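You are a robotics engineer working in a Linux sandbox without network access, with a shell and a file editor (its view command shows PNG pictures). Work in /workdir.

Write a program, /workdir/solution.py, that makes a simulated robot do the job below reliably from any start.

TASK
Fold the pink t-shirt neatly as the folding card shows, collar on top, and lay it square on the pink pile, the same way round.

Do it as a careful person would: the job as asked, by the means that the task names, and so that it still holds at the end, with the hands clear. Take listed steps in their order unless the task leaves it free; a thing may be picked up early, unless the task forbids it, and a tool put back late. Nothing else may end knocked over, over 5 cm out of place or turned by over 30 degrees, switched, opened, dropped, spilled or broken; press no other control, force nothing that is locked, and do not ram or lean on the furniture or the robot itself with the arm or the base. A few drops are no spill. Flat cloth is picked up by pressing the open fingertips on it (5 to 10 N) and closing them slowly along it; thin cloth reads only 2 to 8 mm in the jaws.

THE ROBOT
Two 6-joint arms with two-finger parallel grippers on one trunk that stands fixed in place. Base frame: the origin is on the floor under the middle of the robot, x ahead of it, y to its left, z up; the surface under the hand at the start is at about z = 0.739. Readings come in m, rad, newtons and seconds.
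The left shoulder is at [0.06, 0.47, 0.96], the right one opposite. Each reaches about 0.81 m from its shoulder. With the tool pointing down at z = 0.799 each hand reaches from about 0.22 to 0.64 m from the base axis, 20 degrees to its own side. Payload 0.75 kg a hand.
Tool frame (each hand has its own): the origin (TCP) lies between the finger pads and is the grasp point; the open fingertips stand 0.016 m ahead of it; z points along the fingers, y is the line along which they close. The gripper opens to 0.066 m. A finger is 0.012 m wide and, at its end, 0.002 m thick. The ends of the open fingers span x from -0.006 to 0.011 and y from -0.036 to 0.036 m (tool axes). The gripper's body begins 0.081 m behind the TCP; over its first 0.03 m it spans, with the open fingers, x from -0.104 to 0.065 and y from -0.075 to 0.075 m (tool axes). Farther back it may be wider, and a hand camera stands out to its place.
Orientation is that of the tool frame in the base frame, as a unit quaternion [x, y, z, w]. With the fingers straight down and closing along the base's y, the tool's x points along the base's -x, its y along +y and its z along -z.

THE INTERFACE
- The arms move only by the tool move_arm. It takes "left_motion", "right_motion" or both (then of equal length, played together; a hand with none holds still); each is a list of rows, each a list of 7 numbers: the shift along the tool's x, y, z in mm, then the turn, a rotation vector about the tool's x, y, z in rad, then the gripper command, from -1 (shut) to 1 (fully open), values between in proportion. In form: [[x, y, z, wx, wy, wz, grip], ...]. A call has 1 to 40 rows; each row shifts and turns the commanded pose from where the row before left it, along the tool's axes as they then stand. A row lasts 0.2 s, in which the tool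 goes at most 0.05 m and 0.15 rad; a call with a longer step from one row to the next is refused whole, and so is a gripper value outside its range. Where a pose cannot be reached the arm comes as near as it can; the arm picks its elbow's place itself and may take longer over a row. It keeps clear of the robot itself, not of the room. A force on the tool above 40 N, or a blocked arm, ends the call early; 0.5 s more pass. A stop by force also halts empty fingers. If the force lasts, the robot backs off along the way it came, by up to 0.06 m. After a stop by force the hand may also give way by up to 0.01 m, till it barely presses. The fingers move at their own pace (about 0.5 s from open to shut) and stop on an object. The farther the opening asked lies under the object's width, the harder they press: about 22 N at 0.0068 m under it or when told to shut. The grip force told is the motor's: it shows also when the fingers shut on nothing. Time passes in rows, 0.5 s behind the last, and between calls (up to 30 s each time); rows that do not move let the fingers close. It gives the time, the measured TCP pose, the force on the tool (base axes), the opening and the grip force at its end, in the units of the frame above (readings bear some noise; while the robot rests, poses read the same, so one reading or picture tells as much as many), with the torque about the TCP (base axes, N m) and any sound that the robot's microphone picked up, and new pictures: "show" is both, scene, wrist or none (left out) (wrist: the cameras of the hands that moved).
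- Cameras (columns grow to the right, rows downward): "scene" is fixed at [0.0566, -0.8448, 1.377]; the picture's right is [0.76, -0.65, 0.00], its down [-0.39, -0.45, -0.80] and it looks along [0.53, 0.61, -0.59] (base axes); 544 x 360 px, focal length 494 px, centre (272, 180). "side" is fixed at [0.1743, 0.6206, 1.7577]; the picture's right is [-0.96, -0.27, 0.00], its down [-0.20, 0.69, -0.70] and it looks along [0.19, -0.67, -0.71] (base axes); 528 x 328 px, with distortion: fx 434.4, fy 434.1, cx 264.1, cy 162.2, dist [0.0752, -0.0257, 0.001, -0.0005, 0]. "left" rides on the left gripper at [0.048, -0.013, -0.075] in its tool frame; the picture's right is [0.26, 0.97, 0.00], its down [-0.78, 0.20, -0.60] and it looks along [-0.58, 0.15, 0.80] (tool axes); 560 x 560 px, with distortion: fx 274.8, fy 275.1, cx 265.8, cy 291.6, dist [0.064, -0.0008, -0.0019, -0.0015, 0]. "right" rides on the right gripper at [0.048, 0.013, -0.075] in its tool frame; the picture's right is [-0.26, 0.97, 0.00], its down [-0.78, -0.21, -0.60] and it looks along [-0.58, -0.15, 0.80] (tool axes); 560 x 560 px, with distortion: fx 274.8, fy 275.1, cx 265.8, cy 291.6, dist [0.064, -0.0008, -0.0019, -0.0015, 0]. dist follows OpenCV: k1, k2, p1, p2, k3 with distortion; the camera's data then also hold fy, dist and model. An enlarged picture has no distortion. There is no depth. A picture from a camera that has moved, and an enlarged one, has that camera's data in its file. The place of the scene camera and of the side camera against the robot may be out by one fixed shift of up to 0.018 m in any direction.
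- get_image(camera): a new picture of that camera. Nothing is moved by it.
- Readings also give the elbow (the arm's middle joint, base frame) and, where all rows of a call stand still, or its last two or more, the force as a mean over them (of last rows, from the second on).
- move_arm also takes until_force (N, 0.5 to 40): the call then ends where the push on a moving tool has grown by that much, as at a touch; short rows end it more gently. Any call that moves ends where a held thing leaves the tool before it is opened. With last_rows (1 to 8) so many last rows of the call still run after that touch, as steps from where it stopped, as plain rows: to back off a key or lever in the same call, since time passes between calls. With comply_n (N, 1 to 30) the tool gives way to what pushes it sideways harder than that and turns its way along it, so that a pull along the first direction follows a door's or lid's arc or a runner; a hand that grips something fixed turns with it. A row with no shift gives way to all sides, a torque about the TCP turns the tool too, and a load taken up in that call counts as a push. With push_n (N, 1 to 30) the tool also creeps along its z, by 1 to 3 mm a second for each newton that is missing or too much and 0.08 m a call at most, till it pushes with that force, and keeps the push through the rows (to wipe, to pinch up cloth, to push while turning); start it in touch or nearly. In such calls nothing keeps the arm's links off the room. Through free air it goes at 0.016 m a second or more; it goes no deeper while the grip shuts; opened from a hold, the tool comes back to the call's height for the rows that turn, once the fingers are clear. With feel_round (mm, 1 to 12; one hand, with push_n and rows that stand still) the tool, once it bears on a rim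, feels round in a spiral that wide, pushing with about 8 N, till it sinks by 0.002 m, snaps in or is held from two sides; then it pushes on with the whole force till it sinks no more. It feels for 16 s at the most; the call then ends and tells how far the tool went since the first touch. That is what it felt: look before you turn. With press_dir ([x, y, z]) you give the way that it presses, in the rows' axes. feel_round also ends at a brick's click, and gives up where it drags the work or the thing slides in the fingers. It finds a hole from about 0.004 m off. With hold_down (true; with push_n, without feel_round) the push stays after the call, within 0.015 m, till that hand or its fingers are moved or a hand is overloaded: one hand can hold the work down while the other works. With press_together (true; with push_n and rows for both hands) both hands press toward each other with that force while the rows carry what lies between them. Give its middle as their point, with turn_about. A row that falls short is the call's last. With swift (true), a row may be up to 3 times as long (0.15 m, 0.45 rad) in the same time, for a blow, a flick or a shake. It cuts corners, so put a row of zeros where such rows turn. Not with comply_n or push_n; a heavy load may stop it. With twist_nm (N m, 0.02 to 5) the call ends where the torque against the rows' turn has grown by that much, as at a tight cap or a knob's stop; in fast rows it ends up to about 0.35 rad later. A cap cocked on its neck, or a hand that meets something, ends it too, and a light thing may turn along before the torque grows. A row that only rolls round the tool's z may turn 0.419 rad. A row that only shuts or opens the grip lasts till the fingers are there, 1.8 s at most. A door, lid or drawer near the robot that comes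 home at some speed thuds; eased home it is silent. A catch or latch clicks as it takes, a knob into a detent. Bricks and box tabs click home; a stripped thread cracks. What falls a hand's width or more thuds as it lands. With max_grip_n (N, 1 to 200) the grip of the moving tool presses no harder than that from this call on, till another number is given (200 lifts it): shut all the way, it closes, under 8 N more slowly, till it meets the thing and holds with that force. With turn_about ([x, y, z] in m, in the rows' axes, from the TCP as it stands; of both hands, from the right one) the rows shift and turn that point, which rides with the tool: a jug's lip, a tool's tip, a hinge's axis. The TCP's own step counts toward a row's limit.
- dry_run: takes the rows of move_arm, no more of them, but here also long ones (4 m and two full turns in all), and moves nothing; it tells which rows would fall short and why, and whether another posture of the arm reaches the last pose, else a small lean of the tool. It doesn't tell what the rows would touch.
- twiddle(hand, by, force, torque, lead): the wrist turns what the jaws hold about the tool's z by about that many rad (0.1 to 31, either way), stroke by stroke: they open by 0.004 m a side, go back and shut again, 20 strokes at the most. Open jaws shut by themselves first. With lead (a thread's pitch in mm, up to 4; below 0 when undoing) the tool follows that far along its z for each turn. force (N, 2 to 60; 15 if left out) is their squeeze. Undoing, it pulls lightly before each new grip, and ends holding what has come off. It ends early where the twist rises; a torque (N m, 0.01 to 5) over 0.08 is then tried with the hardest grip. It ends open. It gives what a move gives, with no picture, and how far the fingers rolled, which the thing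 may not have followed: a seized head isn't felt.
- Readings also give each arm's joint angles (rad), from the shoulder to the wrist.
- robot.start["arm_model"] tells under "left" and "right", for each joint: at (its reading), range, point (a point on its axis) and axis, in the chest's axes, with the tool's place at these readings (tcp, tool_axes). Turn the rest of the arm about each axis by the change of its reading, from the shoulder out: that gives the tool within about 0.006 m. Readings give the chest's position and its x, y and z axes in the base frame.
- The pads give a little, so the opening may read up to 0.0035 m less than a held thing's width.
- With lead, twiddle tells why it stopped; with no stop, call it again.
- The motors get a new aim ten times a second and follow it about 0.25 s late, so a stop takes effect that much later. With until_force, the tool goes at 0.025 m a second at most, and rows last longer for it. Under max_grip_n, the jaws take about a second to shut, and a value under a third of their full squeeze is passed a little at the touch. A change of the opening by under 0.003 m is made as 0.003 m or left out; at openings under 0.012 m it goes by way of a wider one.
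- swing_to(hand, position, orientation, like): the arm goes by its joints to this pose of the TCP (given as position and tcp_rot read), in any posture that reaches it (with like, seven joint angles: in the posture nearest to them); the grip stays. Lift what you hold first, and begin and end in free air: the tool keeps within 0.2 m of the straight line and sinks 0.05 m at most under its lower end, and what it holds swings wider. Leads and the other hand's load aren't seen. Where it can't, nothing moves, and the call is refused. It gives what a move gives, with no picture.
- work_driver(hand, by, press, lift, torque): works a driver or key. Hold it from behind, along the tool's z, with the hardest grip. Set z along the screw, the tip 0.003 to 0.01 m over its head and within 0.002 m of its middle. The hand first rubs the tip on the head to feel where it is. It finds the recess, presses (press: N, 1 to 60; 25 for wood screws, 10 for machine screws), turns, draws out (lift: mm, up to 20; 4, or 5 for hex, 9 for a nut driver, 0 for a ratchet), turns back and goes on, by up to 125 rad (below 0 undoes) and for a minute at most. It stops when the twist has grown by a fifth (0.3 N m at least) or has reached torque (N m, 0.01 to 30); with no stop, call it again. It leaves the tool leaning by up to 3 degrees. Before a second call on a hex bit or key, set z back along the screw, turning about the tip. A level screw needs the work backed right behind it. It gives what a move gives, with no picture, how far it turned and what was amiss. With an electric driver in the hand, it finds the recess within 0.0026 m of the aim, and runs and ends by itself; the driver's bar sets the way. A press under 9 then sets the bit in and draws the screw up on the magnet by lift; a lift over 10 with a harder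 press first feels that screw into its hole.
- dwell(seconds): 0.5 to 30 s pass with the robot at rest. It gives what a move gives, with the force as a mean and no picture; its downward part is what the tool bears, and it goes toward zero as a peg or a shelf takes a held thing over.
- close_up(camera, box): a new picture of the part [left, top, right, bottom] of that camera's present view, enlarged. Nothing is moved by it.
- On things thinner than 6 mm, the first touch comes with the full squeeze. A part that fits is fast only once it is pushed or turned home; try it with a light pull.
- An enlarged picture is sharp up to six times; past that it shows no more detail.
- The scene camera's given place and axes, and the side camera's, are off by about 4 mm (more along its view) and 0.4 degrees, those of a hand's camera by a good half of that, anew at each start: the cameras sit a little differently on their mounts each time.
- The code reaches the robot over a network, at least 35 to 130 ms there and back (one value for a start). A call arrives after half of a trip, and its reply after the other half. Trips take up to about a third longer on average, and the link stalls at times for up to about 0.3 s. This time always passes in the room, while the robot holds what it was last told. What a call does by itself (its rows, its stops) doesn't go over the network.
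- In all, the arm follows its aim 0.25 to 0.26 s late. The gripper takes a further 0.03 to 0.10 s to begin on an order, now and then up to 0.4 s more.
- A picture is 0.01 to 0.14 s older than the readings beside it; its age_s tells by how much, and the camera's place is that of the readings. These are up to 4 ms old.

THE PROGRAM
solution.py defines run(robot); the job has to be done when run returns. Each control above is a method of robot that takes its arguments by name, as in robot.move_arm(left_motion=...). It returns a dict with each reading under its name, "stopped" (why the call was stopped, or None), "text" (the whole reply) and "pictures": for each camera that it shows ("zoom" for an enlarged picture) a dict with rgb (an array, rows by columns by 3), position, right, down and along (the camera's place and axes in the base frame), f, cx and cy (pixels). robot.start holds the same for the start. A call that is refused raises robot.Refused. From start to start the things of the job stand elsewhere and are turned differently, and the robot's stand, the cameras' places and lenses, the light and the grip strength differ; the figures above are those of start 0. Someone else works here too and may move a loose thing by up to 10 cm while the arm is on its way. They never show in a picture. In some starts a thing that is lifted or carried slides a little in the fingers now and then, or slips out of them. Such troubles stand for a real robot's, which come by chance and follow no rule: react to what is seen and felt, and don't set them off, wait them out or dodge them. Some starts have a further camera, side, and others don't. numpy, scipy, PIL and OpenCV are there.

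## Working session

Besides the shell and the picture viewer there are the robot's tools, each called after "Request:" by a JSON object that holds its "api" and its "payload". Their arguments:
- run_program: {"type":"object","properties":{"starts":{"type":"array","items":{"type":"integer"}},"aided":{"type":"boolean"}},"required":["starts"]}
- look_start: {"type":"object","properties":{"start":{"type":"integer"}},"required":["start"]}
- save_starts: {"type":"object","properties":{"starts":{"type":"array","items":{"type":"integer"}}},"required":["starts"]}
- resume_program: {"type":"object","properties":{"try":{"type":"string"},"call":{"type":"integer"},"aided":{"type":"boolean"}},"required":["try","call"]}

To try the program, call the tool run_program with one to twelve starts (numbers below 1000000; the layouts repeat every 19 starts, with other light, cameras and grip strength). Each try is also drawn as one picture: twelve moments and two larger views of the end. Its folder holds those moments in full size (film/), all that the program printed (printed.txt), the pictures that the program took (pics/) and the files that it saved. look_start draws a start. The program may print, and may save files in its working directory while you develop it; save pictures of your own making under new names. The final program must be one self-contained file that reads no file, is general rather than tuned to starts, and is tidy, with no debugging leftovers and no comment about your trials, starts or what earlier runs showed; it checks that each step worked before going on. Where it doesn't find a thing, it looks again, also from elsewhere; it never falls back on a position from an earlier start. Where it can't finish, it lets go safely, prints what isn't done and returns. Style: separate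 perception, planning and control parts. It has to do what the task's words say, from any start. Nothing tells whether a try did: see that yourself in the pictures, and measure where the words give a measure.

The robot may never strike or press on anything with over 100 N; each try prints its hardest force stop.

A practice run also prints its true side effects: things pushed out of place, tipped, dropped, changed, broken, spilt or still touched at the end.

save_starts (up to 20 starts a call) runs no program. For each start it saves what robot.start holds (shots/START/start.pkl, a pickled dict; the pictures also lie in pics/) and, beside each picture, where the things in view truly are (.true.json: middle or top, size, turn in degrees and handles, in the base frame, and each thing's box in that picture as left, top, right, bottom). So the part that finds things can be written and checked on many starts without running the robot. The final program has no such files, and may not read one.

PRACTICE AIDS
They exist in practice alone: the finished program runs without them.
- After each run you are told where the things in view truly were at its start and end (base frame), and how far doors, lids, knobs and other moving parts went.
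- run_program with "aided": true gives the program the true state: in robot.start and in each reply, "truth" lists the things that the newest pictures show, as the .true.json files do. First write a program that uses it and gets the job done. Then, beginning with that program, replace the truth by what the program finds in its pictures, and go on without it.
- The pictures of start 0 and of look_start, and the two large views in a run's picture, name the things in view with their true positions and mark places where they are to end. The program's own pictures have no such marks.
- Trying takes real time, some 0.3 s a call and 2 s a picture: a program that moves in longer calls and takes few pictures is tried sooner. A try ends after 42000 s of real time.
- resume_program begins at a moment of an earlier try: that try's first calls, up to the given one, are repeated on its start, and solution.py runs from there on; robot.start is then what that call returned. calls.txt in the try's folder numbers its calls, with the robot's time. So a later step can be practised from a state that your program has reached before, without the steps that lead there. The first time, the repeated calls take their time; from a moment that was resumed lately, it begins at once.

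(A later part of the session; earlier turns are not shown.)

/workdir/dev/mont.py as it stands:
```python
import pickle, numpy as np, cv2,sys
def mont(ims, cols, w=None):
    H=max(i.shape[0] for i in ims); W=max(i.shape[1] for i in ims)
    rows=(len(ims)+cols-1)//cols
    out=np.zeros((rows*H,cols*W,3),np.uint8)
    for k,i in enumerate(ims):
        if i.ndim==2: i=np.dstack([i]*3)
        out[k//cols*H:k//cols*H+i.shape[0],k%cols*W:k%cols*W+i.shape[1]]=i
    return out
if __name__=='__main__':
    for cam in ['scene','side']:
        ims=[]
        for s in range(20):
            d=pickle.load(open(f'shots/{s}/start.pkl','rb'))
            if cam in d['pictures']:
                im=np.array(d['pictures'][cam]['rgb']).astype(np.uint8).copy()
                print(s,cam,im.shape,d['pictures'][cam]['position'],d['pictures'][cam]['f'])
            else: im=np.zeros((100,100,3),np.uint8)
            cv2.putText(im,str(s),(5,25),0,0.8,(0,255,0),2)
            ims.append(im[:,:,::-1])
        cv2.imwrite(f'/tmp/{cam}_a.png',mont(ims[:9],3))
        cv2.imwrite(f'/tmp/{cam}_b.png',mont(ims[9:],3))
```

View /tmp/scene_a.png

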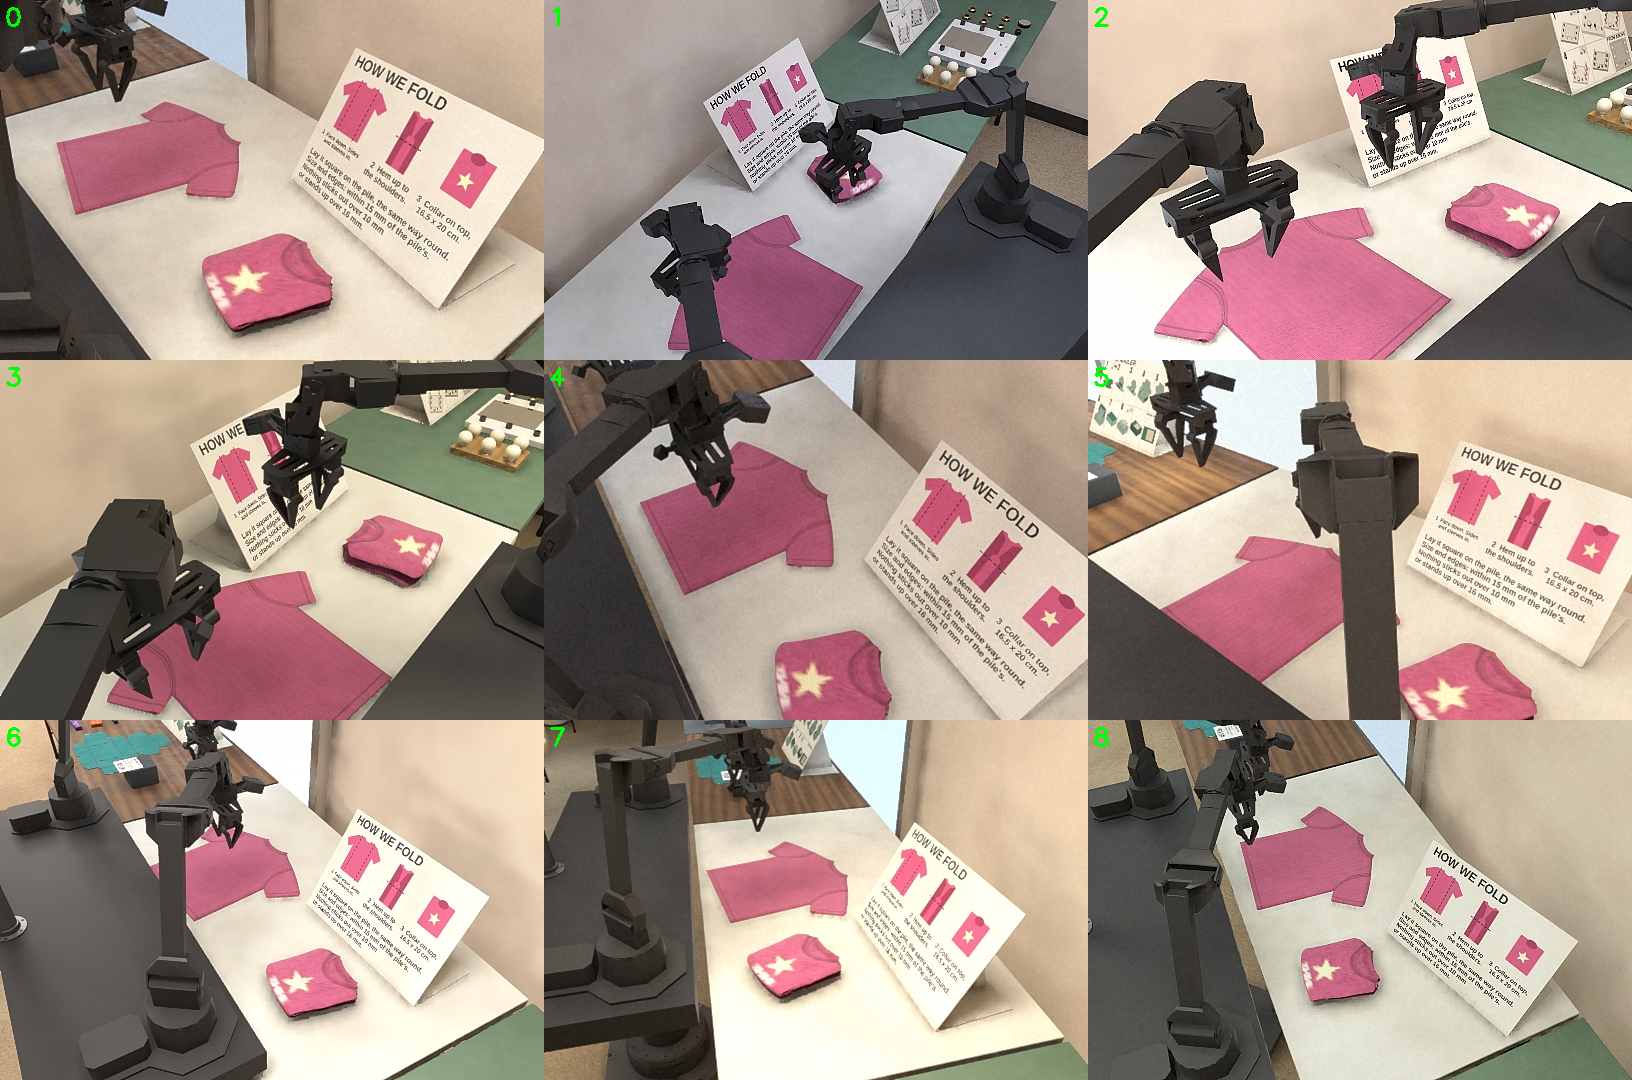

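View /tmp/scene_b.png

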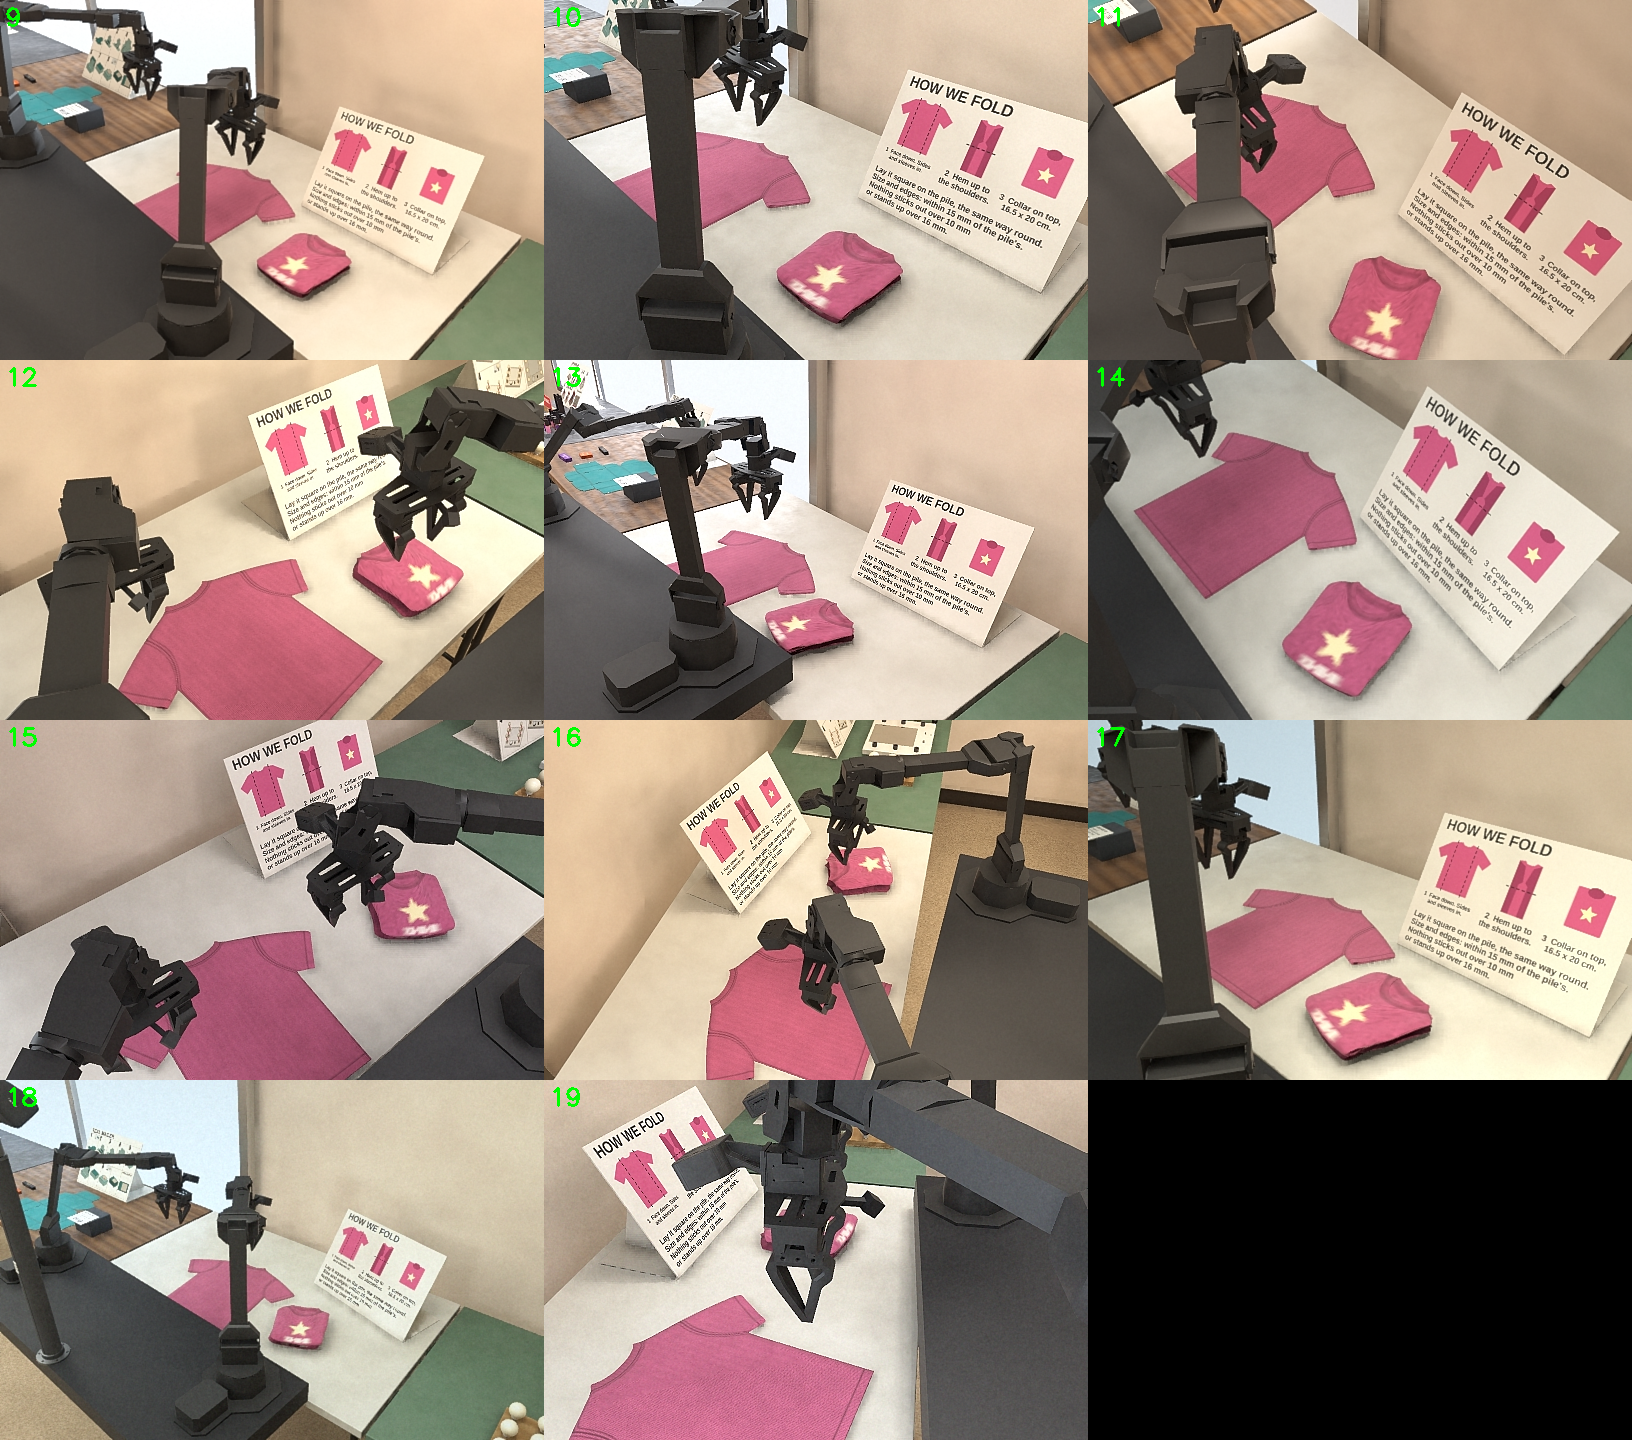

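View /tmp/side_a.png

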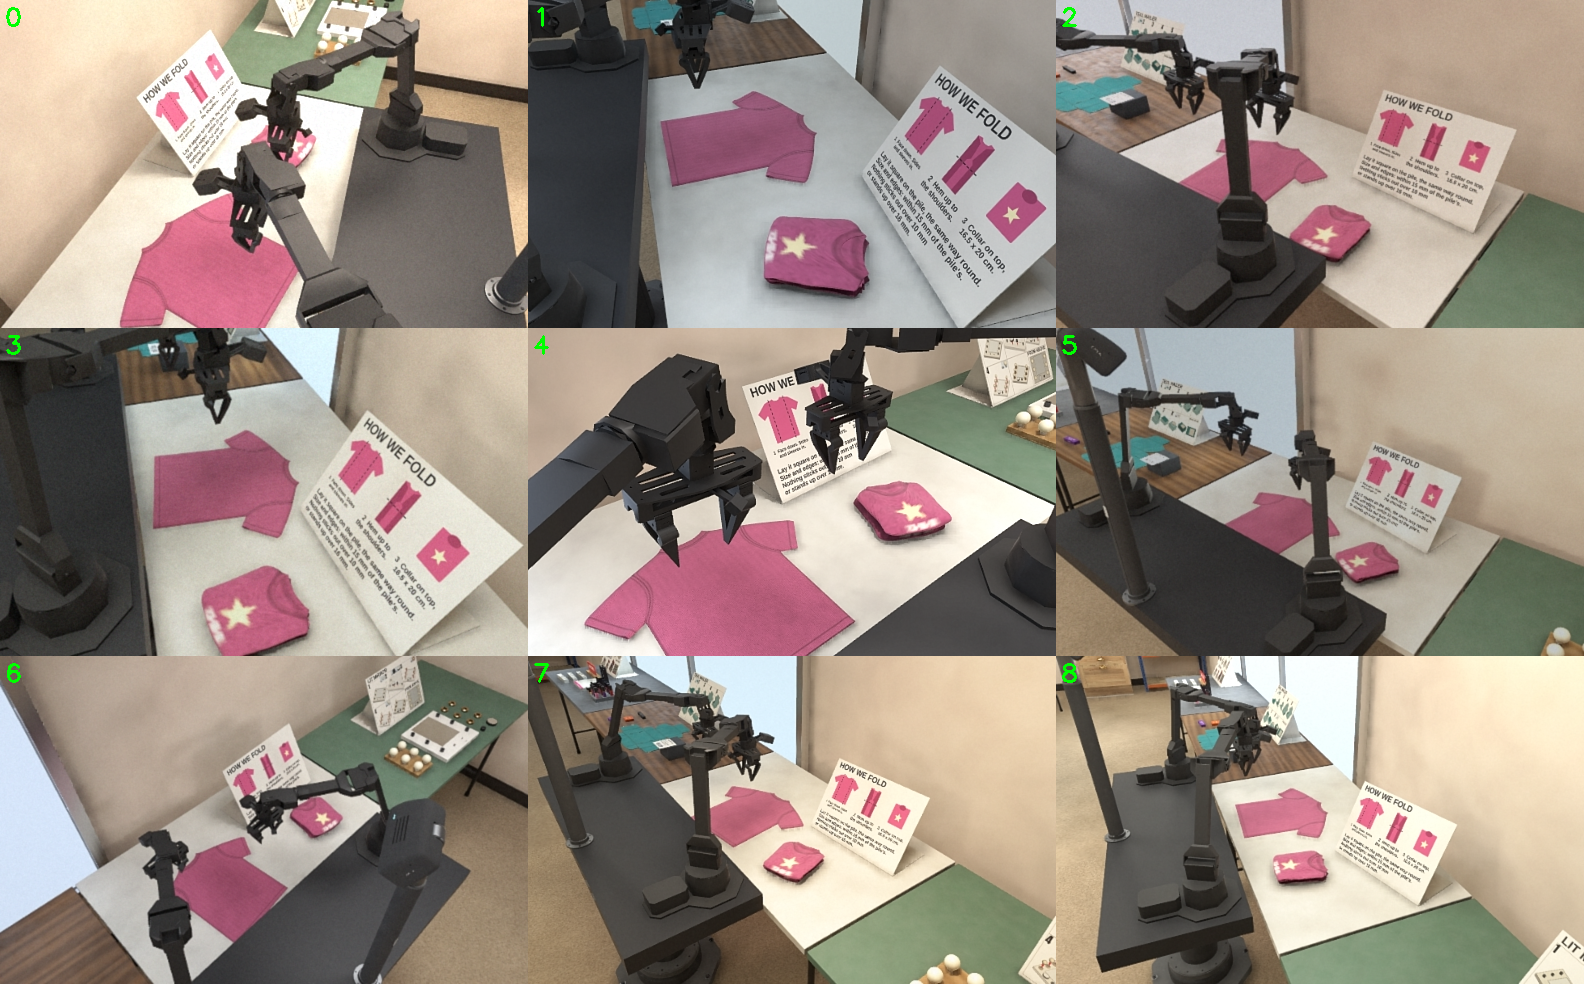

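```bash
cd /workdir; pip list 2>/dev/null | head -40; which gcc g++ cc clang; cat > dev/geo.py <<'E'
import numpy as np, cv2, pickle, json
def project(cam,P):
    P=np.asarray(P,float)
    d=P-np.asarray(cam['position'])
    z=d@np.asarray(cam['along']); x=d@np.asarray(cam['right'])/z; y=d@np.asarray(cam['down'])/z
    if 'dist' in cam and cam['dist'] is not None:
        k1,k2,p1,p2,k3=cam['dist']; r2=x*x+y*y
        g=1+k1*r2+k2*r2*r2+k3*r2**3
        x,y=x*g+2*p1*x*y+p2*(r2+2*x*x), y*g+p1*(r2+2*y*y)+2*p2*x*y
        bad=r2>3.5
        x=np.where(bad,1e3,x)
    x=np.where(z<=0,1e3,x)
    return np.stack([cam['cx']+cam['f']*x, cam['cy']+cam.get('fy',cam['f'])*y],-1)
def topview(cam,z,x0=0.1,x1=0.85,y0=-0.75,y1=0.45,res=0.001):
    xs=np.arange(x1,x0,-res); ys=np.arange(y1,y0,-res)
    X,Y=np.meshgrid(xs,ys,indexing='ij')
    uv=project(cam,np.stack([X,Y,np.full_like(X,z)],-1)).astype(np.float32)
    return cv2.remap(np.asarray(cam['rgb'],np.uint8),uv[...,0]-.5,uv[...,1]-.5,cv2.INTER_CUBIC)
E
cat > /tmp/a.py <<'E'
import sys; sys.path.insert(0,'dev')
from geo import *
from mont import mont
ims=[]
for s in [14,8]:
    d=pickle.load(open(f'shots/{s}/start.pkl','rb'))
    t=json.load(open(f'shots/{s}/pics/000_scene.true.json'))['things']
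    im=topview(d['pictures']['scene'],t[0]['centre'][2])
    for c in t[0]['corners']+[t[0]['neck'],t[0]['centre']]:
        cv2.circle(im,(int(round((0.45-c[1])*1000)),int(round((0.85-c[0])*1000))),3,(0,255,0),-1)
    ims.append(im[:,:,::-1])
cv2.imwrite('/tmp/a.png',mont(ims,1))
E
python3 /tmp/a.py
```

```text
which: no gcc in (/usr/local/sbin:/usr/local/bin:/usr/sbin:/usr/bin:/sbin:/bin)
which: no g++ in (/usr/local/sbin:/usr/local/bin:/usr/sbin:/usr/bin:/sbin:/bin)
which: no cc in (/usr/local/sbin:/usr/local/bin:/usr/sbin:/usr/bin:/sbin:/bin)
which: no clang in (/usr/local/sbin:/usr/local/bin:/usr/sbin:/usr/bin:/sbin:/bin)
```

View /tmp/a.png

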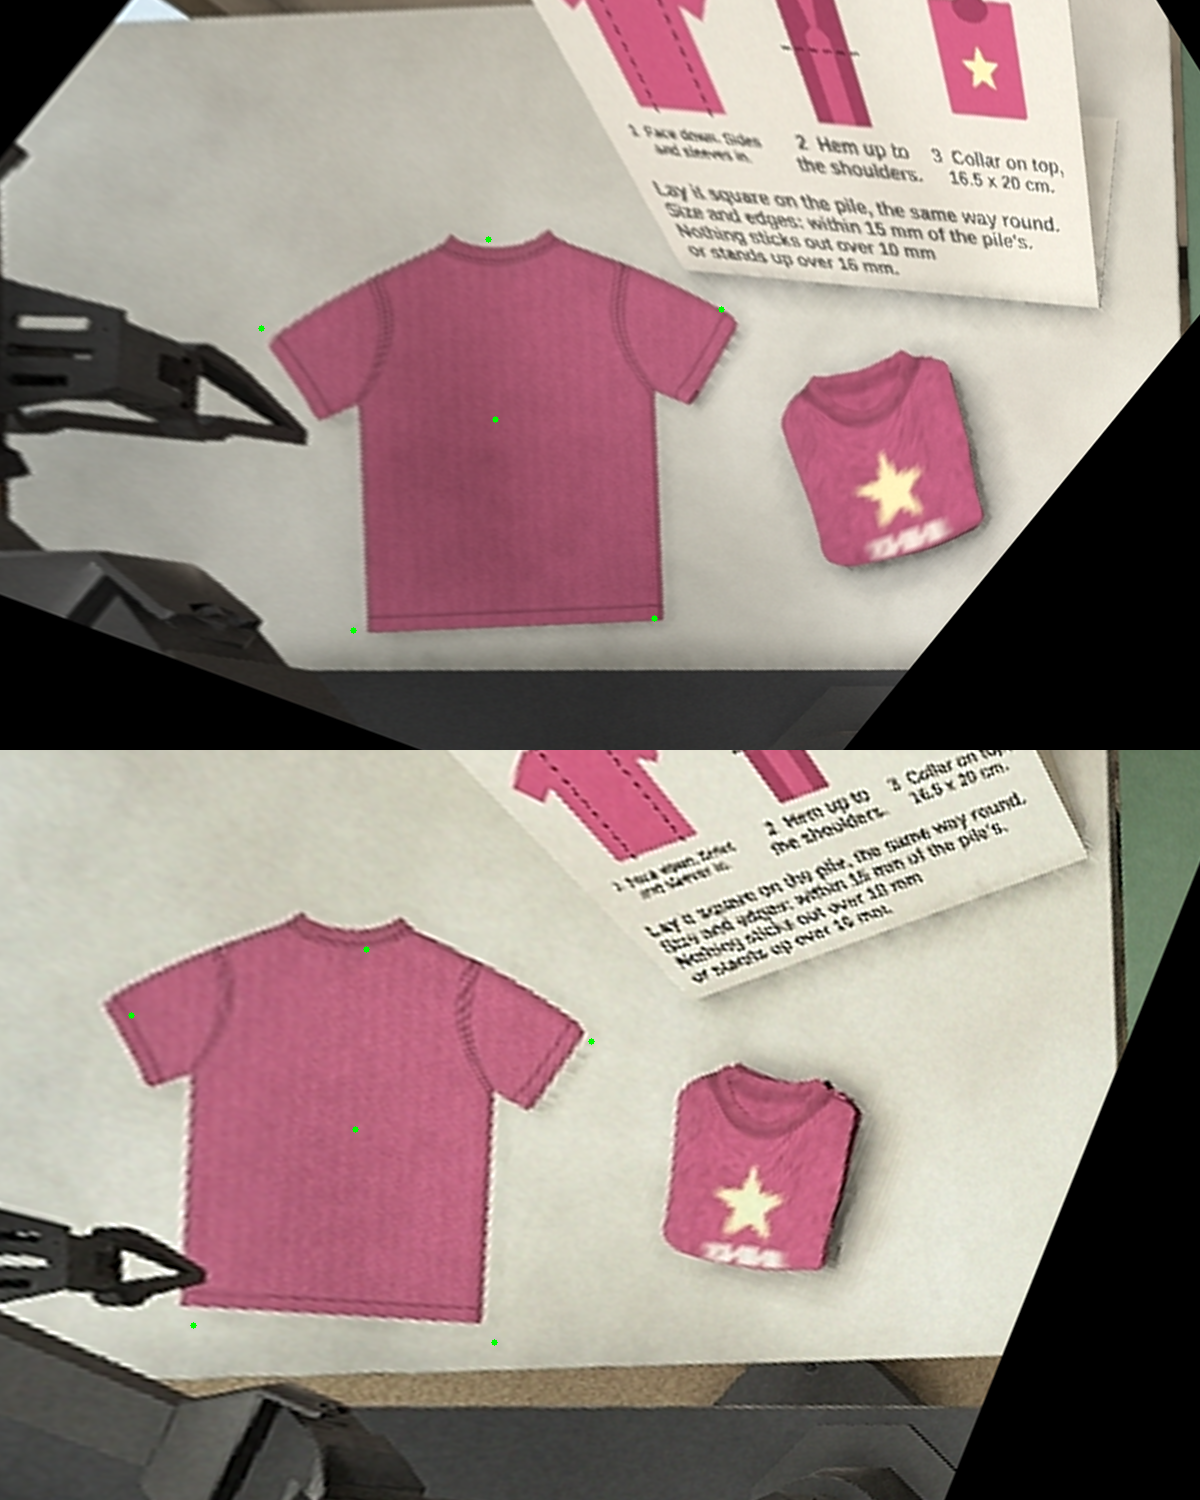

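```bash
cd /workdir; cat > dev/lib0.py <<'E'
import time, pickle
import numpy as np, cv2
from scipy.spatial.transform import Rotation as Rot
np.set_printoptions(precision=4, suppress=True, linewidth=200)
HANDS=('left','right')
def unit(v):
    v=np.asarray(v,float); return v/np.linalg.norm(v)
def rot(axis,deg): return Rot.from_rotvec(unit(axis)*np.radians(deg)).as_matrix()
DOWN=np.diag([-1.,1.,-1.])
def tool(yaw=0,lean=0,lean_dir=None):
    """yaw about vertical; the fingers lean by `lean` degrees toward the heading lean_dir (default: yaw)"""
    a=np.radians(yaw if lean_dir is None else lean_dir)
    return rot([np.sin(a),-np.cos(a),0],lean)@rot([0,0,1],yaw)@DOWN
class Log:
    def __init__(s,robot):
        s.r=robot; s.start=robot.start; s.Refused=robot.Refused; s.n=0; s.t0=time.time()
        s.f=open('log.pkl','wb'); pickle.dump(('start',{},dict(robot.start)),s.f)
    def __getattr__(s,name):
        def call(**kw):
            t=time.time(); r=getattr(s.r,name)(**kw); s.n+=1
            pickle.dump((name,kw,dict(r)),s.f); s.f.flush()
            msg=f"[{s.n}] {name} real {time.time()-t:.1f} clock {r.get('clock')} "
            if name=='move_arm':
                for h in HANDS:
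                    if h+'_motion' in kw:
                        msg+=f"| {h[0]} p{r[h+'_position']} F{r[h+'_contact_force']} o{r[h+'_opening']} g{r[h+'_grasp_force']} "
                if r.get('stopped'): msg+=' STOP '+str(r['stopped'])
            print(msg,flush=True)
            return r
        return call
class Bot:
    def __init__(s,robot):
        s.r=robot; s.last=robot.start
        s.p={h:s.pos(h) for h in HANDS}; s.R={h:s.rot(h) for h in HANDS}
        s.g={h:(s.last[h+'_opening'] if s.last[h+'_opening']>0.012 else 0) for h in HANDS}
    def pos(s,h): return np.array(s.last[h+'_position'])
    def rot(s,h): return Rot.from_quat(s.last[h+'_tcp_rot']).as_matrix()
    def play(s,paths,**kw):
        n=len(next(iter(paths.values())))
        for i in range(0,n,40):
            a={}
            for h,path in paths.items():
                rows=[]
                for p,R,g in path[i:i+40]:
                    rows.append([*(s.R[h].T@(p-s.p[h])*1000),*Rot.from_matrix(s.R[h].T@R).as_rotvec(),float(np.clip(g/0.033-1,-1,1))])
                    s.p[h],s.R[h],s.g[h]=np.array(p,float),R,g
                a[h+'_motion']=[[float(x) for x in r] for r in rows]
            k=dict(kw)
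            if i+40<n: k.pop('show',None)
            s.last=s.r.move_arm(**a,**k)
            for h in paths:
                print('    ',h,'err mm',np.round((s.pos(h)-s.p[h])*1000,1),'deg',np.round(np.degrees(Rot.from_matrix(s.rot(h)@s.R[h].T).as_rotvec()),1))
            if s.last['stopped']: break
        return s.last
    def go(s,step=0.03,turn=0.12,rows=1,**kw):
        goals={h:kw.pop(h) for h in HANDS if h in kw}
        n=rows
        for h in goals:
            p,R,g=goals[h]
            goals[h]=(s.p[h] if p is None else np.array(p,float), s.R[h] if R is None else R, s.g[h] if g is None else g)
            p,R,g=goals[h]
            n=max(n,int(np.ceil(np.linalg.norm(p-s.p[h])/step)),int(np.ceil(Rot.from_matrix(s.R[h].T@R).magnitude()/turn)))
        paths={}
        for h,(p,R,g) in goals.items():
            w=Rot.from_matrix(s.R[h].T@R).as_rotvec()
            paths[h]=[(s.p[h]+(p-s.p[h])*t,s.R[h]@Rot.from_rotvec(w*t).as_matrix(),s.g[h]+(g-s.g[h])*t) for t in np.arange(1,n+1)/n]
        return s.play(paths,**kw)
E
cat > dev/e1.py <<'E'
def run(robot):
    robot=Log(robot); b=Bot(robot)
    print(robot.start.get('truth'))
    r=b.go(left=([0.40,0.15,1.05],tool(0,-25),None),right=([0.40,-0.15,1.05],tool(0,-25),None),show='wrist')
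    print(r['text'])
    b.go(left=(None,None,None),right=(None,None,None),rows=2)
    b.go(left=(None,None,None),right=(None,None,None),rows=2)
    # right sleeve of start 14
    P=np.array([0.515,-0.225,0.80])
    b.go(right=(P,tool(0,0),0.04),left=([0.3,0.35,1.0],tool(0,0),None),show='both')
    for z in [0.77,0.76,0.755,0.75,0.745]:
        b.go(right=([P[0],P[1],z],None,None),step=0.01)
    r=b.go(right=(None,None,None),rows=5,push_n=6,show='both')
    print(r['text'])
    r=b.go(right=(None,None,0),rows=8,push_n=6,show='both')
    print(r['text'])
    b.go(right=([P[0],P[1]+0.02,0.82],None,None),step=0.01,show='both')
    robot.close_up(camera='scene',box=[150,80,330,220])
    r=b.go(right=([P[0],P[1]+0.11,0.86],None,None),step=0.01,show='both')
    print(r['truth'])
    robot.close_up(camera='scene',box=[40,40,310,240])
    b.go(right=([P[0],P[1]+0.19,0.82],tool(0,20,45),None),step=0.01,show='both')
    b.go(right=([P[0],P[1]+0.21,0.775],tool(0,25,45),None),step=0.01,show='both')
    robot.close_up(camera='scene',box=[40,40,310,240])
    b.go(right=(None,None,0.04),rows=4)
    r=b.go(right=([P[0]-0.05,P[1]+0.15,0.95],None,None),show='both')
    robot.close_up(camera='scene',box=[40,40,310,240])
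    print(r['truth'])
E
cat dev/lib0.py dev/e1.py > solution.py
```

```text
(no output)
```

Request:
{"api": "run_program", "payload": {"starts": [14], "aided": true}}

```text
start 14: the program ran to its end; ended at 30 s after 21 calls; force stops 0; side effects: none; picture: runs/002_start14/film.png
truly, at the start (base frame, m): pink t-shirt middle [0.431, -0.045, 0.736], its own corners (two of the hem, then the upper outer ends) [[0.232, -0.204, 0.736], [0.22, 0.097, 0.736], [0.522, 0.189, 0.737], [0.541, -0.271, 0.737]], the middle of its top edge [0.611, -0.038, 0.735], 100% lying open; folded pink t-shirt middle [0.388, -0.437, 0.764], turned -74.0 degrees; folded pink t-shirt middle [0.391, -0.427, 0.744], turned -76.0 degrees
truly, at the end (base frame, m): pink t-shirt middle [0.447, -0.02, 0.741], its own corners (two of the hem, then the upper outer ends) [[0.326, -0.199, 0.748], [0.231, 0.079, 0.736], [0.539, 0.167, 0.735], [0.559, -0.04, 0.744]], the middle of its top edge [0.613, -0.064, 0.735], 70% lying open; folded pink t-shirt middle [0.388, -0.437, 0.764], turned -74.0 degrees; folded pink t-shirt middle [0.391, -0.427, 0.744], turned -76.0 degrees; folding card middle [0.66, -0.445, 0.866], turned -95.0 degrees
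3  1.9 -0.1]
[13] close_up real 1.0 clock None 
[14] move_arm real 18.5 clock 22.6 | r p[0.5151, -0.1165, 0.8592] F[-9.6, -7.5, -0.6] o0.0027 g32.8 
     right err mm [ 0.1 -1.5 -0.8] deg [ 0.3  0.6 -0.1]
[{'name': 'pink t-shirt', 'centre': [0.441, -0.043, 0.753], 'corners': [[0.231, 0.08, 0.736], [0.277, -0.219, 0.739], [0.627, -0.115, 0.739], [0.529, 0.175, 0.736]], 'top_z': 0.858, 'own_corners': [[0.277, -0.219, 0.739], [0.231, 0.08, 0.736], [0.539, 0.167, 0.735], [0.535, -0.141, 0.811]], 'lies_open': 0.82, 'neck': [0.613, -0.065, 0.735]}, {'name': 'folded pink t-shirt', 'centre': [0.391, -0.427, 0.744], 'size': [0.18, 0.199, 0.02], 'yaw': -76.0, 'tilt': 0, 'foot_top_z': [0.731, 0.756]}, {'name': 'folded pink t-shirt', 'centre': [0.388, -0.437, 0.764], 'size': [0.18, 0.199, 0.02], 'yaw': -74.0, 'tilt': 0, 'foot_top_z': [0.754, 0.774]}, {'name': 'folding card', 'centre': [0.66, -0.445, 0.866], 'size': [0.42, 0.193, 0.265], 'yaw': -95.0, 'tilt': 0, 'foot_top_z': [0.734, 0.999]}]
[15] close_up real 0.8 clock None 
[16] move_arm real 17.7 clock 25.0 | r p[0.5151, -0.0381, 0.8083] F[4.9, 4.1, -2.5] o0.0027 g33.1 
     right err mm [  0.1  -3.1 -11.7] deg [-0.9  1.3 -0.1]
[17] move_arm real 14.5 clock 26.6 | r p[0.5179, -0.0142, 0.7799] F[1.1, -0.2, 1.8] o0.0027 g33.4 
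     right err mm [2.9 0.8 4.9] deg [ 0.5  0.1 -0.4]
[18] close_up real 0.9 clock None 
[19] move_arm real 9.3 clock 28.3 | r p[0.519, -0.0142, 0.7798] F[1.6, 0.1, 2.2] o0.0394 g0.0 
     right err mm [4.  0.8 4.8] deg [ 0.3 -0.4 -0.3]
[20] move_arm real 7.3 clock 30.2 | r p[0.4643, -0.0724, 0.9415] F[5.9, 7.2, -1.0] o0.0394 g0.0 
     right err mm [-0.7  2.6 -8.5] deg [-0.4  0.7 -0.1]
[21] close_up real 0.2 clock None 
[{'name': 'pink t-shirt', 'centre': [0.447, -0.02, 0.741], 'corners': [[0.231, 0.079, 0.736], [0.326, -0.199, 0.748], [0.627, -0.098, 0.746], [0.529, 0.175, 0.736]], 'top_z': 0.774, 'own_corners': [[0.326, -0.199, 0.748], [0.231, 0.079, 0.736], [0.539, 0.167, 0.735], [0.559, -0.04, 0.744]], 'lies_open': 0.7, 'neck': [0.613, -0.064, 0.735]}, {'name': 'folded pink t-shirt', 'centre': [0.388, -0.437, 0.764], 'size': [0.18, 0.199, 0.02], 'yaw': -74.0, 'tilt': 0, 'foot_top_z': [0.754, 0.774]}, {'name': 'folded pink t-shirt', 'centre': [0.391, -0.427, 0.744], 'size': [0.18, 0.199, 0.02], 'yaw': -76.0, 'tilt': 0, 'foot_top_z': [0.731, 0.756]}, {'name': 'folding card', 'centre': [0.66, -0.445, 0.866], 'size': [0.42, 0.193, 0.265], 'yaw': -95.0, 'tilt': 0, 'foot_top_z': [0.734, 0.999]}]
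```

```bash
cd /workdir; ls runs/002_start14 runs/002_start14/*/; cut -c1-260 runs/002_start14/printed.txt; cat runs/002_start14/calls.txt | cut -c1-200
```

```text
runs/002_start14:
calls.txt
film
film.png
log.pkl
pics
printed.txt
solution.py

runs/002_start14/film/:
00_0s.png
01_7s.png
02_13s.png
03_13s.png
04_18s.png
05_20s.png
06_23s.png
07_25s.png
08_27s.png
09_27s.png
10_30s.png
11_30s.png

runs/002_start14/pics/:
000_left.json
000_left.png
000_right.json
000_right.png
000_scene.json
000_scene.png
000_side.json
000_side.png
001_left.json
001_left.png
001_right.json
001_right.png
004_left.json
004_left.png
004_right.json
004_right.png
004_scene.json
004_scene.png
010_right.json
010_right.png
010_scene.json
010_scene.png
011_right.json
011_right.png
011_scene.json
011_scene.png
012_right.json
012_right.png
012_scene.json
012_scene.png
013_zoom.json
013_zoom.png
014_right.json
014_right.png
014_scene.json
014_scene.png
015_zoom.json
015_zoom.png
016_right.json
016_right.png
016_scene.json
016_scene.png
017_right.json
017_right.png
017_scene.json
017_scene.png
018_zoom.json
018_zoom.png
020_right.json
020_right.png
020_scene.json
020_scene.png
021_zoom.json
021_zoom.png
[{'name': 'pink t-shirt', 'centre': [0.431, -0.045, 0.736], 'corners': [[0.22, 0.097, 0.736], [0.232, -0.204, 0.736], [0.541, -0.271, 0.737], [0.522, 0.189, 0.737]], 'top_z': 0.742, 'own_corners': [[0.232, -0.204, 0.736], [0.22, 0.097, 0.736], [0.522, 0.189, 0
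[1] move_arm real 1.7 clock 1.5 | l p[0.4003, 0.1508, 1.051] F[-9.8, 6.3, -5.8] o0.066 g0.0 | r p[0.3988, -0.1503, 1.0516] F[-10.9, -7.5, -4.3] o0.066 g0.0 
     left err mm [0.3 0.8 1. ] deg [-0.2 -0.3  0.3]
     right err mm [-1.2 -0.3  1.6] deg [ 0.5 -0.   0.2]
clock: 1.5
left_position: [0.4003, 0.1508, 1.051]
left_tcp_rot: [-0.002, 0.977, -0.002, -0.214]
left_contact_force: [-9.8, 6.3, -5.8]
left_wrist_torque: [0.0, -0.07, -0.04]
left_opening: 0.066
left_grasp_force: 0.0
left_joint angles: [0.644, 0.721, 0.0, 0.559, 0.318, 2.189, 0.789]
left_elbow: [0.254, 0.3239, 1.1459]
right_position: [0.3988, -0.1503, 1.0516]
right_tcp_rot: [-0.003, 0.976, 0.004, -0.216]
right_contact_force: [-10.9, -7.5, -4.3]
right_wrist_torque: [-0.01, -0.07, 0.03]
right_opening: 0.066
right_grasp_force: 0.0
right_joint angles: [0.646, 0.717, 0.0, 0.564, 0.323, 2.189, 0.785]
right_elbow: [0.2529, -0.324, 1.147]
left joints allow a turn about the tool's z of: [3.84, -2.269]
right joints allow a turn about the tool's z of: [2.269, -3.84]
chest position: [-0.0, 0.0001, 0.96]
chest axes: [[1.0, 0.0, 0.0], [0.0, 1.0, 0.0], [0.0, 0.0, 1.0]]
[2] move_arm real 0.6 clock 2.5 | l p[0.4002, 0.1504, 1.0513] F[-10.7, 8.5, -4.7] o0.066 g0.0 | r p[0.3986, -0.15, 1.0516] F[-9.6, -8.2, -4.5] o0.066 g0.0 
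     left err mm [0.2 0.4 1.3] deg [-0.2 -0.2  0. ]
     right err mm [-1.4  0.   1.6] deg [ 0.4 -0.   0.1]
[3] move_arm real 0.6 clock 3.4 | l p[0.4002, 0.1504, 1.0513] F[-10.3, 8.1, -5.1] o0.066 g0.2 | r p[0.3986, -0.15, 1.0516] F[-9.8, -7.2, -5.3] o0.066 g0.1 
     left err mm [0.2 0.4 1.3] deg [-0.2 -0.2  0. ]
     right err mm [-1.4  0.   1.6] deg [ 0.4 -0.   0.1]
[4] move_arm real 2.8 clock 6.5 | l p[0.2998, 0.348, 0.999] F[4.1, -2.3, 1.6] o0.066 g0.1 | r p[0.5151, -0.2195, 0.8041] F[-0.5, 1.3, 1.9] o0.0394 g0.0 
     left err mm [-0.2 -2.  -1. ] deg [-0.7  0.3 -0.1]
     right err mm [0.1 5.5 4.1] deg [ 0.7 -0.1  0.1]
[5] move_arm real 0.8 clock 7.9 | r p[0.5159, -0.2189, 0.775] F[0.3, 1.1, 1.5] o0.0394 g0.1 
     right err mm [0.9 6.1 5. ] deg [ 0.8 -0.3  0.1]
[6] move_arm real 0.7 clock 8.9 | r p[0.5158, -0.2191, 0.7647] F[0.6, 0.5, 2.4] o0.0394 g0.0 
     right err mm [0.8 5.9 4.7] deg [ 0.7 -0.3  0. ]
[7] move_arm real 1.3 clock 9.7 | r p[0.516, -0.2192, 0.7596] F[0.2, 0.9, 2.3] o0.0394 g0.0 
     right err mm [1.  5.8 4.6] deg [ 0.7 -0.3  0.1]
[8] move_arm real 2.2 clock 10.4 | r p[0.5157, -0.2193, 0.7548] F[0.5, 0.1, 1.9] o0.0394 g0.1 
     right err mm [0.7 5.7 4.8] deg [ 0.7 -0.3  0.1]
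[9] move_arm real 4.7 clock 11.2 | r p[0.5161, -0.2191, 0.7523] F[-0.9, -0.3, 6.3] o0.0394 g0.3 
     right err mm [1.1 5.9 7.3] deg [ 0.8 -0.3  0.1]
[10] move_arm real 13.1 clock 12.8 | r p[0.5164, -0.219, 0.7521] F[-6.1, -2.9, 9.1] o0.0394 g0.3 
     right err mm [1.4 6.  7.1] deg [ 0.8 -0.5  0.1]
clock: 12.8
left_position: [0.2998, 0.348, 0.999]
left_tcp_rot: [0.001, 1.0, -0.006, -0.003]
left_contact_force: [4.5, -2.5, 0.9]
left_mean force: [4.31, -3.13, 1.56]
left_wrist_torque: [-0.04, 0.09, 0.06]
left_opening: 0.066
left_grasp_force: 0.1
left_joint angles: [0.463, -0.272, 0.0, 2.065, 0.014, 1.349, 0.456]
left_elbow: [0.039, 0.4799, 1.2651]
right_position: [0.5164, -0.219, 0.7521]
right_tcp_rot: [-0.001, 1.0, 0.007, 0.004]
right_contact_force: [-6.1, -2.9, 9.1]
right_mean force: [-4.11, -1.84, 8.66]
right_wrist_torque: [-0.12, 0.06, -0.13]
right_opening: 0.0394
right_grasp_force: 0.3
right_joint angles: [0.499, 0.852, 0.0, 1.286, 0.01, 0.991, 0.492]
right_elbow: [0.293, -0.343, 1.1129]
right joints allow a turn about the tool's z of: [2.443, -3.491]
chest position: [-0.0001, 0.0001, 0.96]
chest axes: [[1.0, 0.0, 0.0002], [0.0, 1.0, 0.0], [-0.0002, 0.0, 1.0]]
[11] move_arm real 38.7 clock 17.7 | r p[0.5189, -0.2192, 0.7522] F[0.0, -0.3, 8.5] o0.0027 g33.4 
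     right err mm [3.9 5.8 7.2] deg [ 1.  -0.7 -0.1]
clock: 17.7
left_position: [0.2998, 0.348, 0.999]
left_tcp_rot: [0.001, 1.0, -0.006, -0.003]
left_contact_force: [3.3, -3.9, 1.5]
left_mean force: [4.28, -2.96, 1.66]
left_wrist_torque: [-0.02, 0.12, 0.07]
left_opening: 0.066
left_grasp_force: 0.0
left_joint angles: [0.463, -0.272, 0.0, 2.065, 0.014, 1.349, 0.456]
left_elbow: [0.039, 0.4799, 1.2651]
right_position: [0.5189, -0.2192, 0.7522]
right_tcp_rot: [0.001, 1.0, 0.009, 0.006]
right_contact_force: [0.0, -0.3, 8.5]
right_mean force: [-2.41, -1.34, 8.48]
right_wrist_torque: [0.02, -0.05, -0.01]
right_opening: 0.0027
right_grasp_force: 33.4
right_joint angles: [0.496, 0.855, 0.0, 1.279, 0.014, 0.99, 0.489]
right_elbow: [0.2941, -0.3441, 1.1121]
right joints allow a turn about the tool's z of: [2.443, -3.491]
chest position: [-0.0001, 0.0002, 0.96]
chest axes: [[1.0, 0.0, 0.0001], [0.0, 1.0, -0.0001], [-0.0001, 0.0001, 1.0]]
[12] move_arm real 16.2 clock 19.9 | r p[0.5113, -0.2079, 0.8048] F[0.9, -0.2, -4.1] o0.0027 g32.6 
     right err mm [ -3.7  -2.9 -15.2] deg [-0.3  1.9 -0.1]
[13] close_up real 1.0 clock None 
[14] move_arm real 18.5 clock 22.6 | r p[0.5151, -0.1165, 0.8592] F[-9.6, -7.5, -0.6] o0.0027 g32.8 
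     right err mm [ 0.1 -1.5 -0.8] deg [ 0.3  0.6 -0.1]
[{'name': 'pink t-shirt', 'centre': [0.441, -0.043, 0.753], 'corners': [[0.231, 0.08, 0.736], [0.277, -0.219, 0.739], [0.627, -0.115, 0.739], [0.529, 0.175, 0.736]], 'top_z': 0.858, 'own_corners': [[0.277, -0.219, 0.739], [0.231, 0.08, 0.736], [0.539, 0.167, 0
[15] close_up real 0.8 clock None 
[16] move_arm real 17.7 clock 25.0 | r p[0.5151, -0.0381, 0.8083] F[4.9, 4.1, -2.5] o0.0027 g33.1 
     right err mm [  0.1  -3.1 -11.7] deg [-0.9  1.3 -0.1]
[17] move_arm real 14.5 clock 26.6 | r p[0.5179, -0.0142, 0.7799] F[1.1, -0.2, 1.8] o0.0027 g33.4 
     right err mm [2.9 0.8 4.9] deg [ 0.5  0.1 -0.4]
[18] close_up real 0.9 clock None 
[19] move_arm real 9.3 clock 28.3 | r p[0.519, -0.0142, 0.7798] F[1.6, 0.1, 2.2] o0.0394 g0.0 
     right err mm [4.  0.8 4.8] deg [ 0.3 -0.4 -0.3]
[20] move_arm real 7.3 clock 30.2 | r p[0.4643, -0.0724, 0.9415] F[5.9, 7.2, -1.0] o0.0394 g0.0 
     right err mm [-0.7  2.6 -8.5] deg [-0.4  0.7 -0.1]
[21] close_up real 0.2 clock None 
[{'name': 'pink t-shirt', 'centre': [0.447, -0.02, 0.741], 'corners': [[0.231, 0.079, 0.736], [0.326, -0.199, 0.748], [0.627, -0.098, 0.746], [0.529, 0.175, 0.736]], 'top_z': 0.774, 'own_corners': [[0.326, -0.199, 0.748], [0.231, 0.079, 0.736], [0.539, 0.167, 
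1 1.5 s move_arm
2 2.5 s move_arm
3 3.4 s move_arm
4 6.5 s move_arm
5 7.9 s move_arm
6 8.9 s move_arm
7 9.7 s move_arm
8 10.4 s move_arm
9 11.2 s move_arm
10 12.8 s move_arm
11 17.7 s move_arm
12 19.9 s move_arm
13 20.0 s close_up
14 22.6 s move_arm
15 22.6 s close_up
16 25.0 s move_arm
17 26.6 s move_arm
18 26.7 s close_up
19 28.3 s move_arm
20 30.2 s move_arm
21 30.3 s close_up
```

View /workdir/runs/002_start14/film.png

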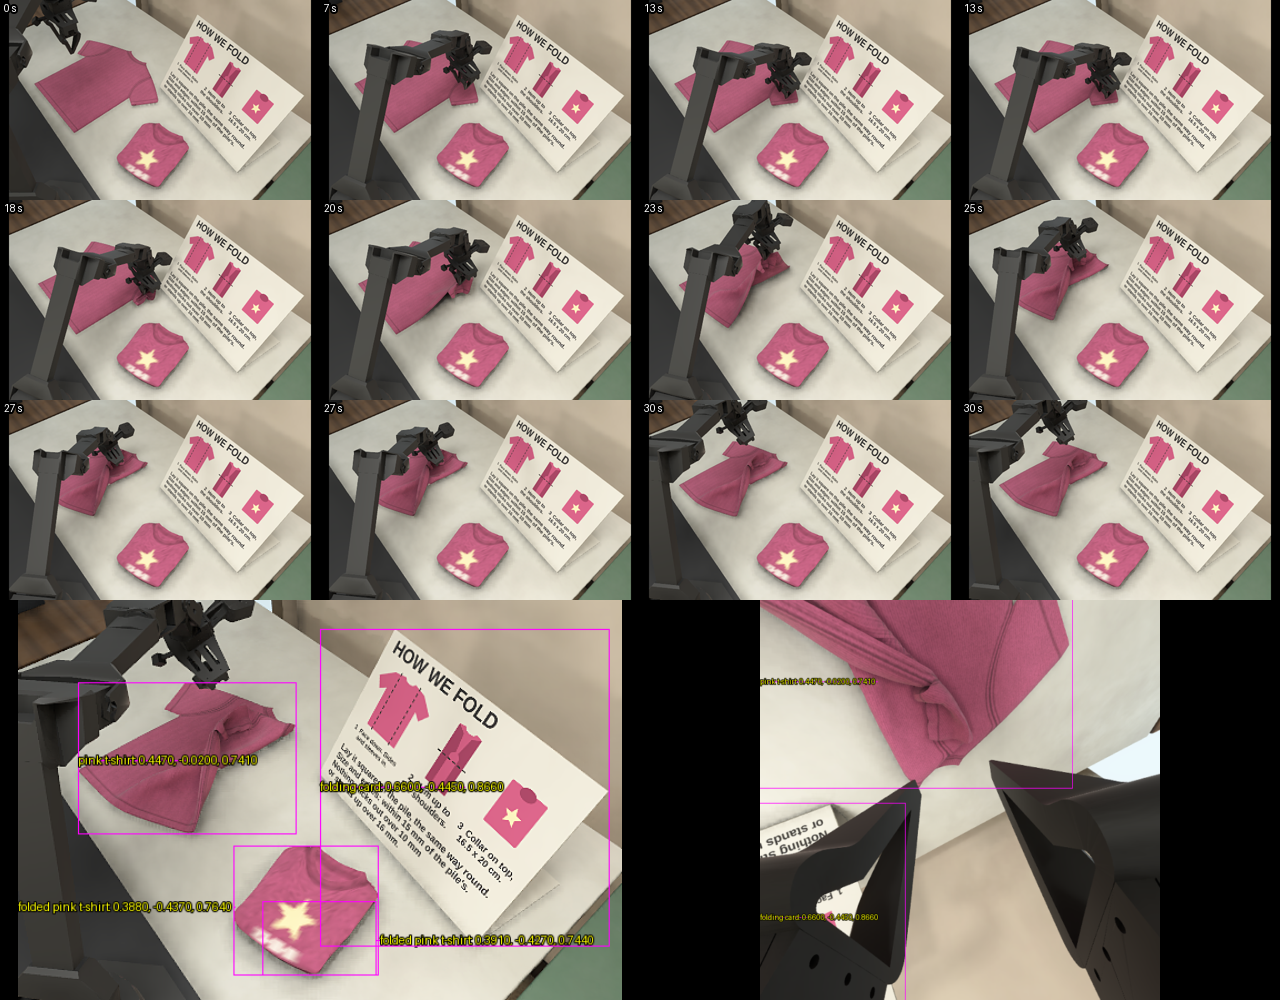

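```bash
cd /workdir; cat > dev/m.py <<'E'
import sys,cv2,glob
sys.path.insert(0,'/workdir/dev')
from mont import mont
# usage: m.py run cols size name...
run=glob.glob(f'/workdir/runs/{sys.argv[1]}*')[0]; cols=int(sys.argv[2]); S=int(sys.argv[3])
ims=[]
for n in sys.argv[4:]:
    for f in sorted(glob.glob(f'{run}/pics/{n}*.png')) or sorted(glob.glob(f'{run}/{n}*.png')):
        im=cv2.imread(f); k=S/im.shape[1]
        if 'left' in f or 'right' in f: im=im[::-1,::-1]
        im=cv2.resize(im,None,fx=k,fy=k,interpolation=cv2.INTER_AREA if k<1 else cv2.INTER_CUBIC)
        cv2.putText(im,f.split('/')[-1][:-4],(3,15),0,0.5,(0,255,0),1); ims.append(im)
cv2.imwrite('/tmp/m.png',mont(ims,cols))
E
python3 dev/m.py 002 3 520 010_right 011_right 012_right 014_right 017_right 001_right 015_zoom 018_zoom 021_zoom; cat runs/002_start14/pics/021_zoom.json; file runs/002_start14/pics/021_zoom.png
```

```text
{"position": [0.1415, -0.7716, 1.5167], "right": [0.7737, -0.6336, 0.0], "down": [-0.4932, -0.6022, -0.6278], "along": [0.3977, 0.4857, -0.7784], "f": 890.2, "cx": 446.6, "cy": 252.0, "age_s": 0.124}bash: file: command not found
```

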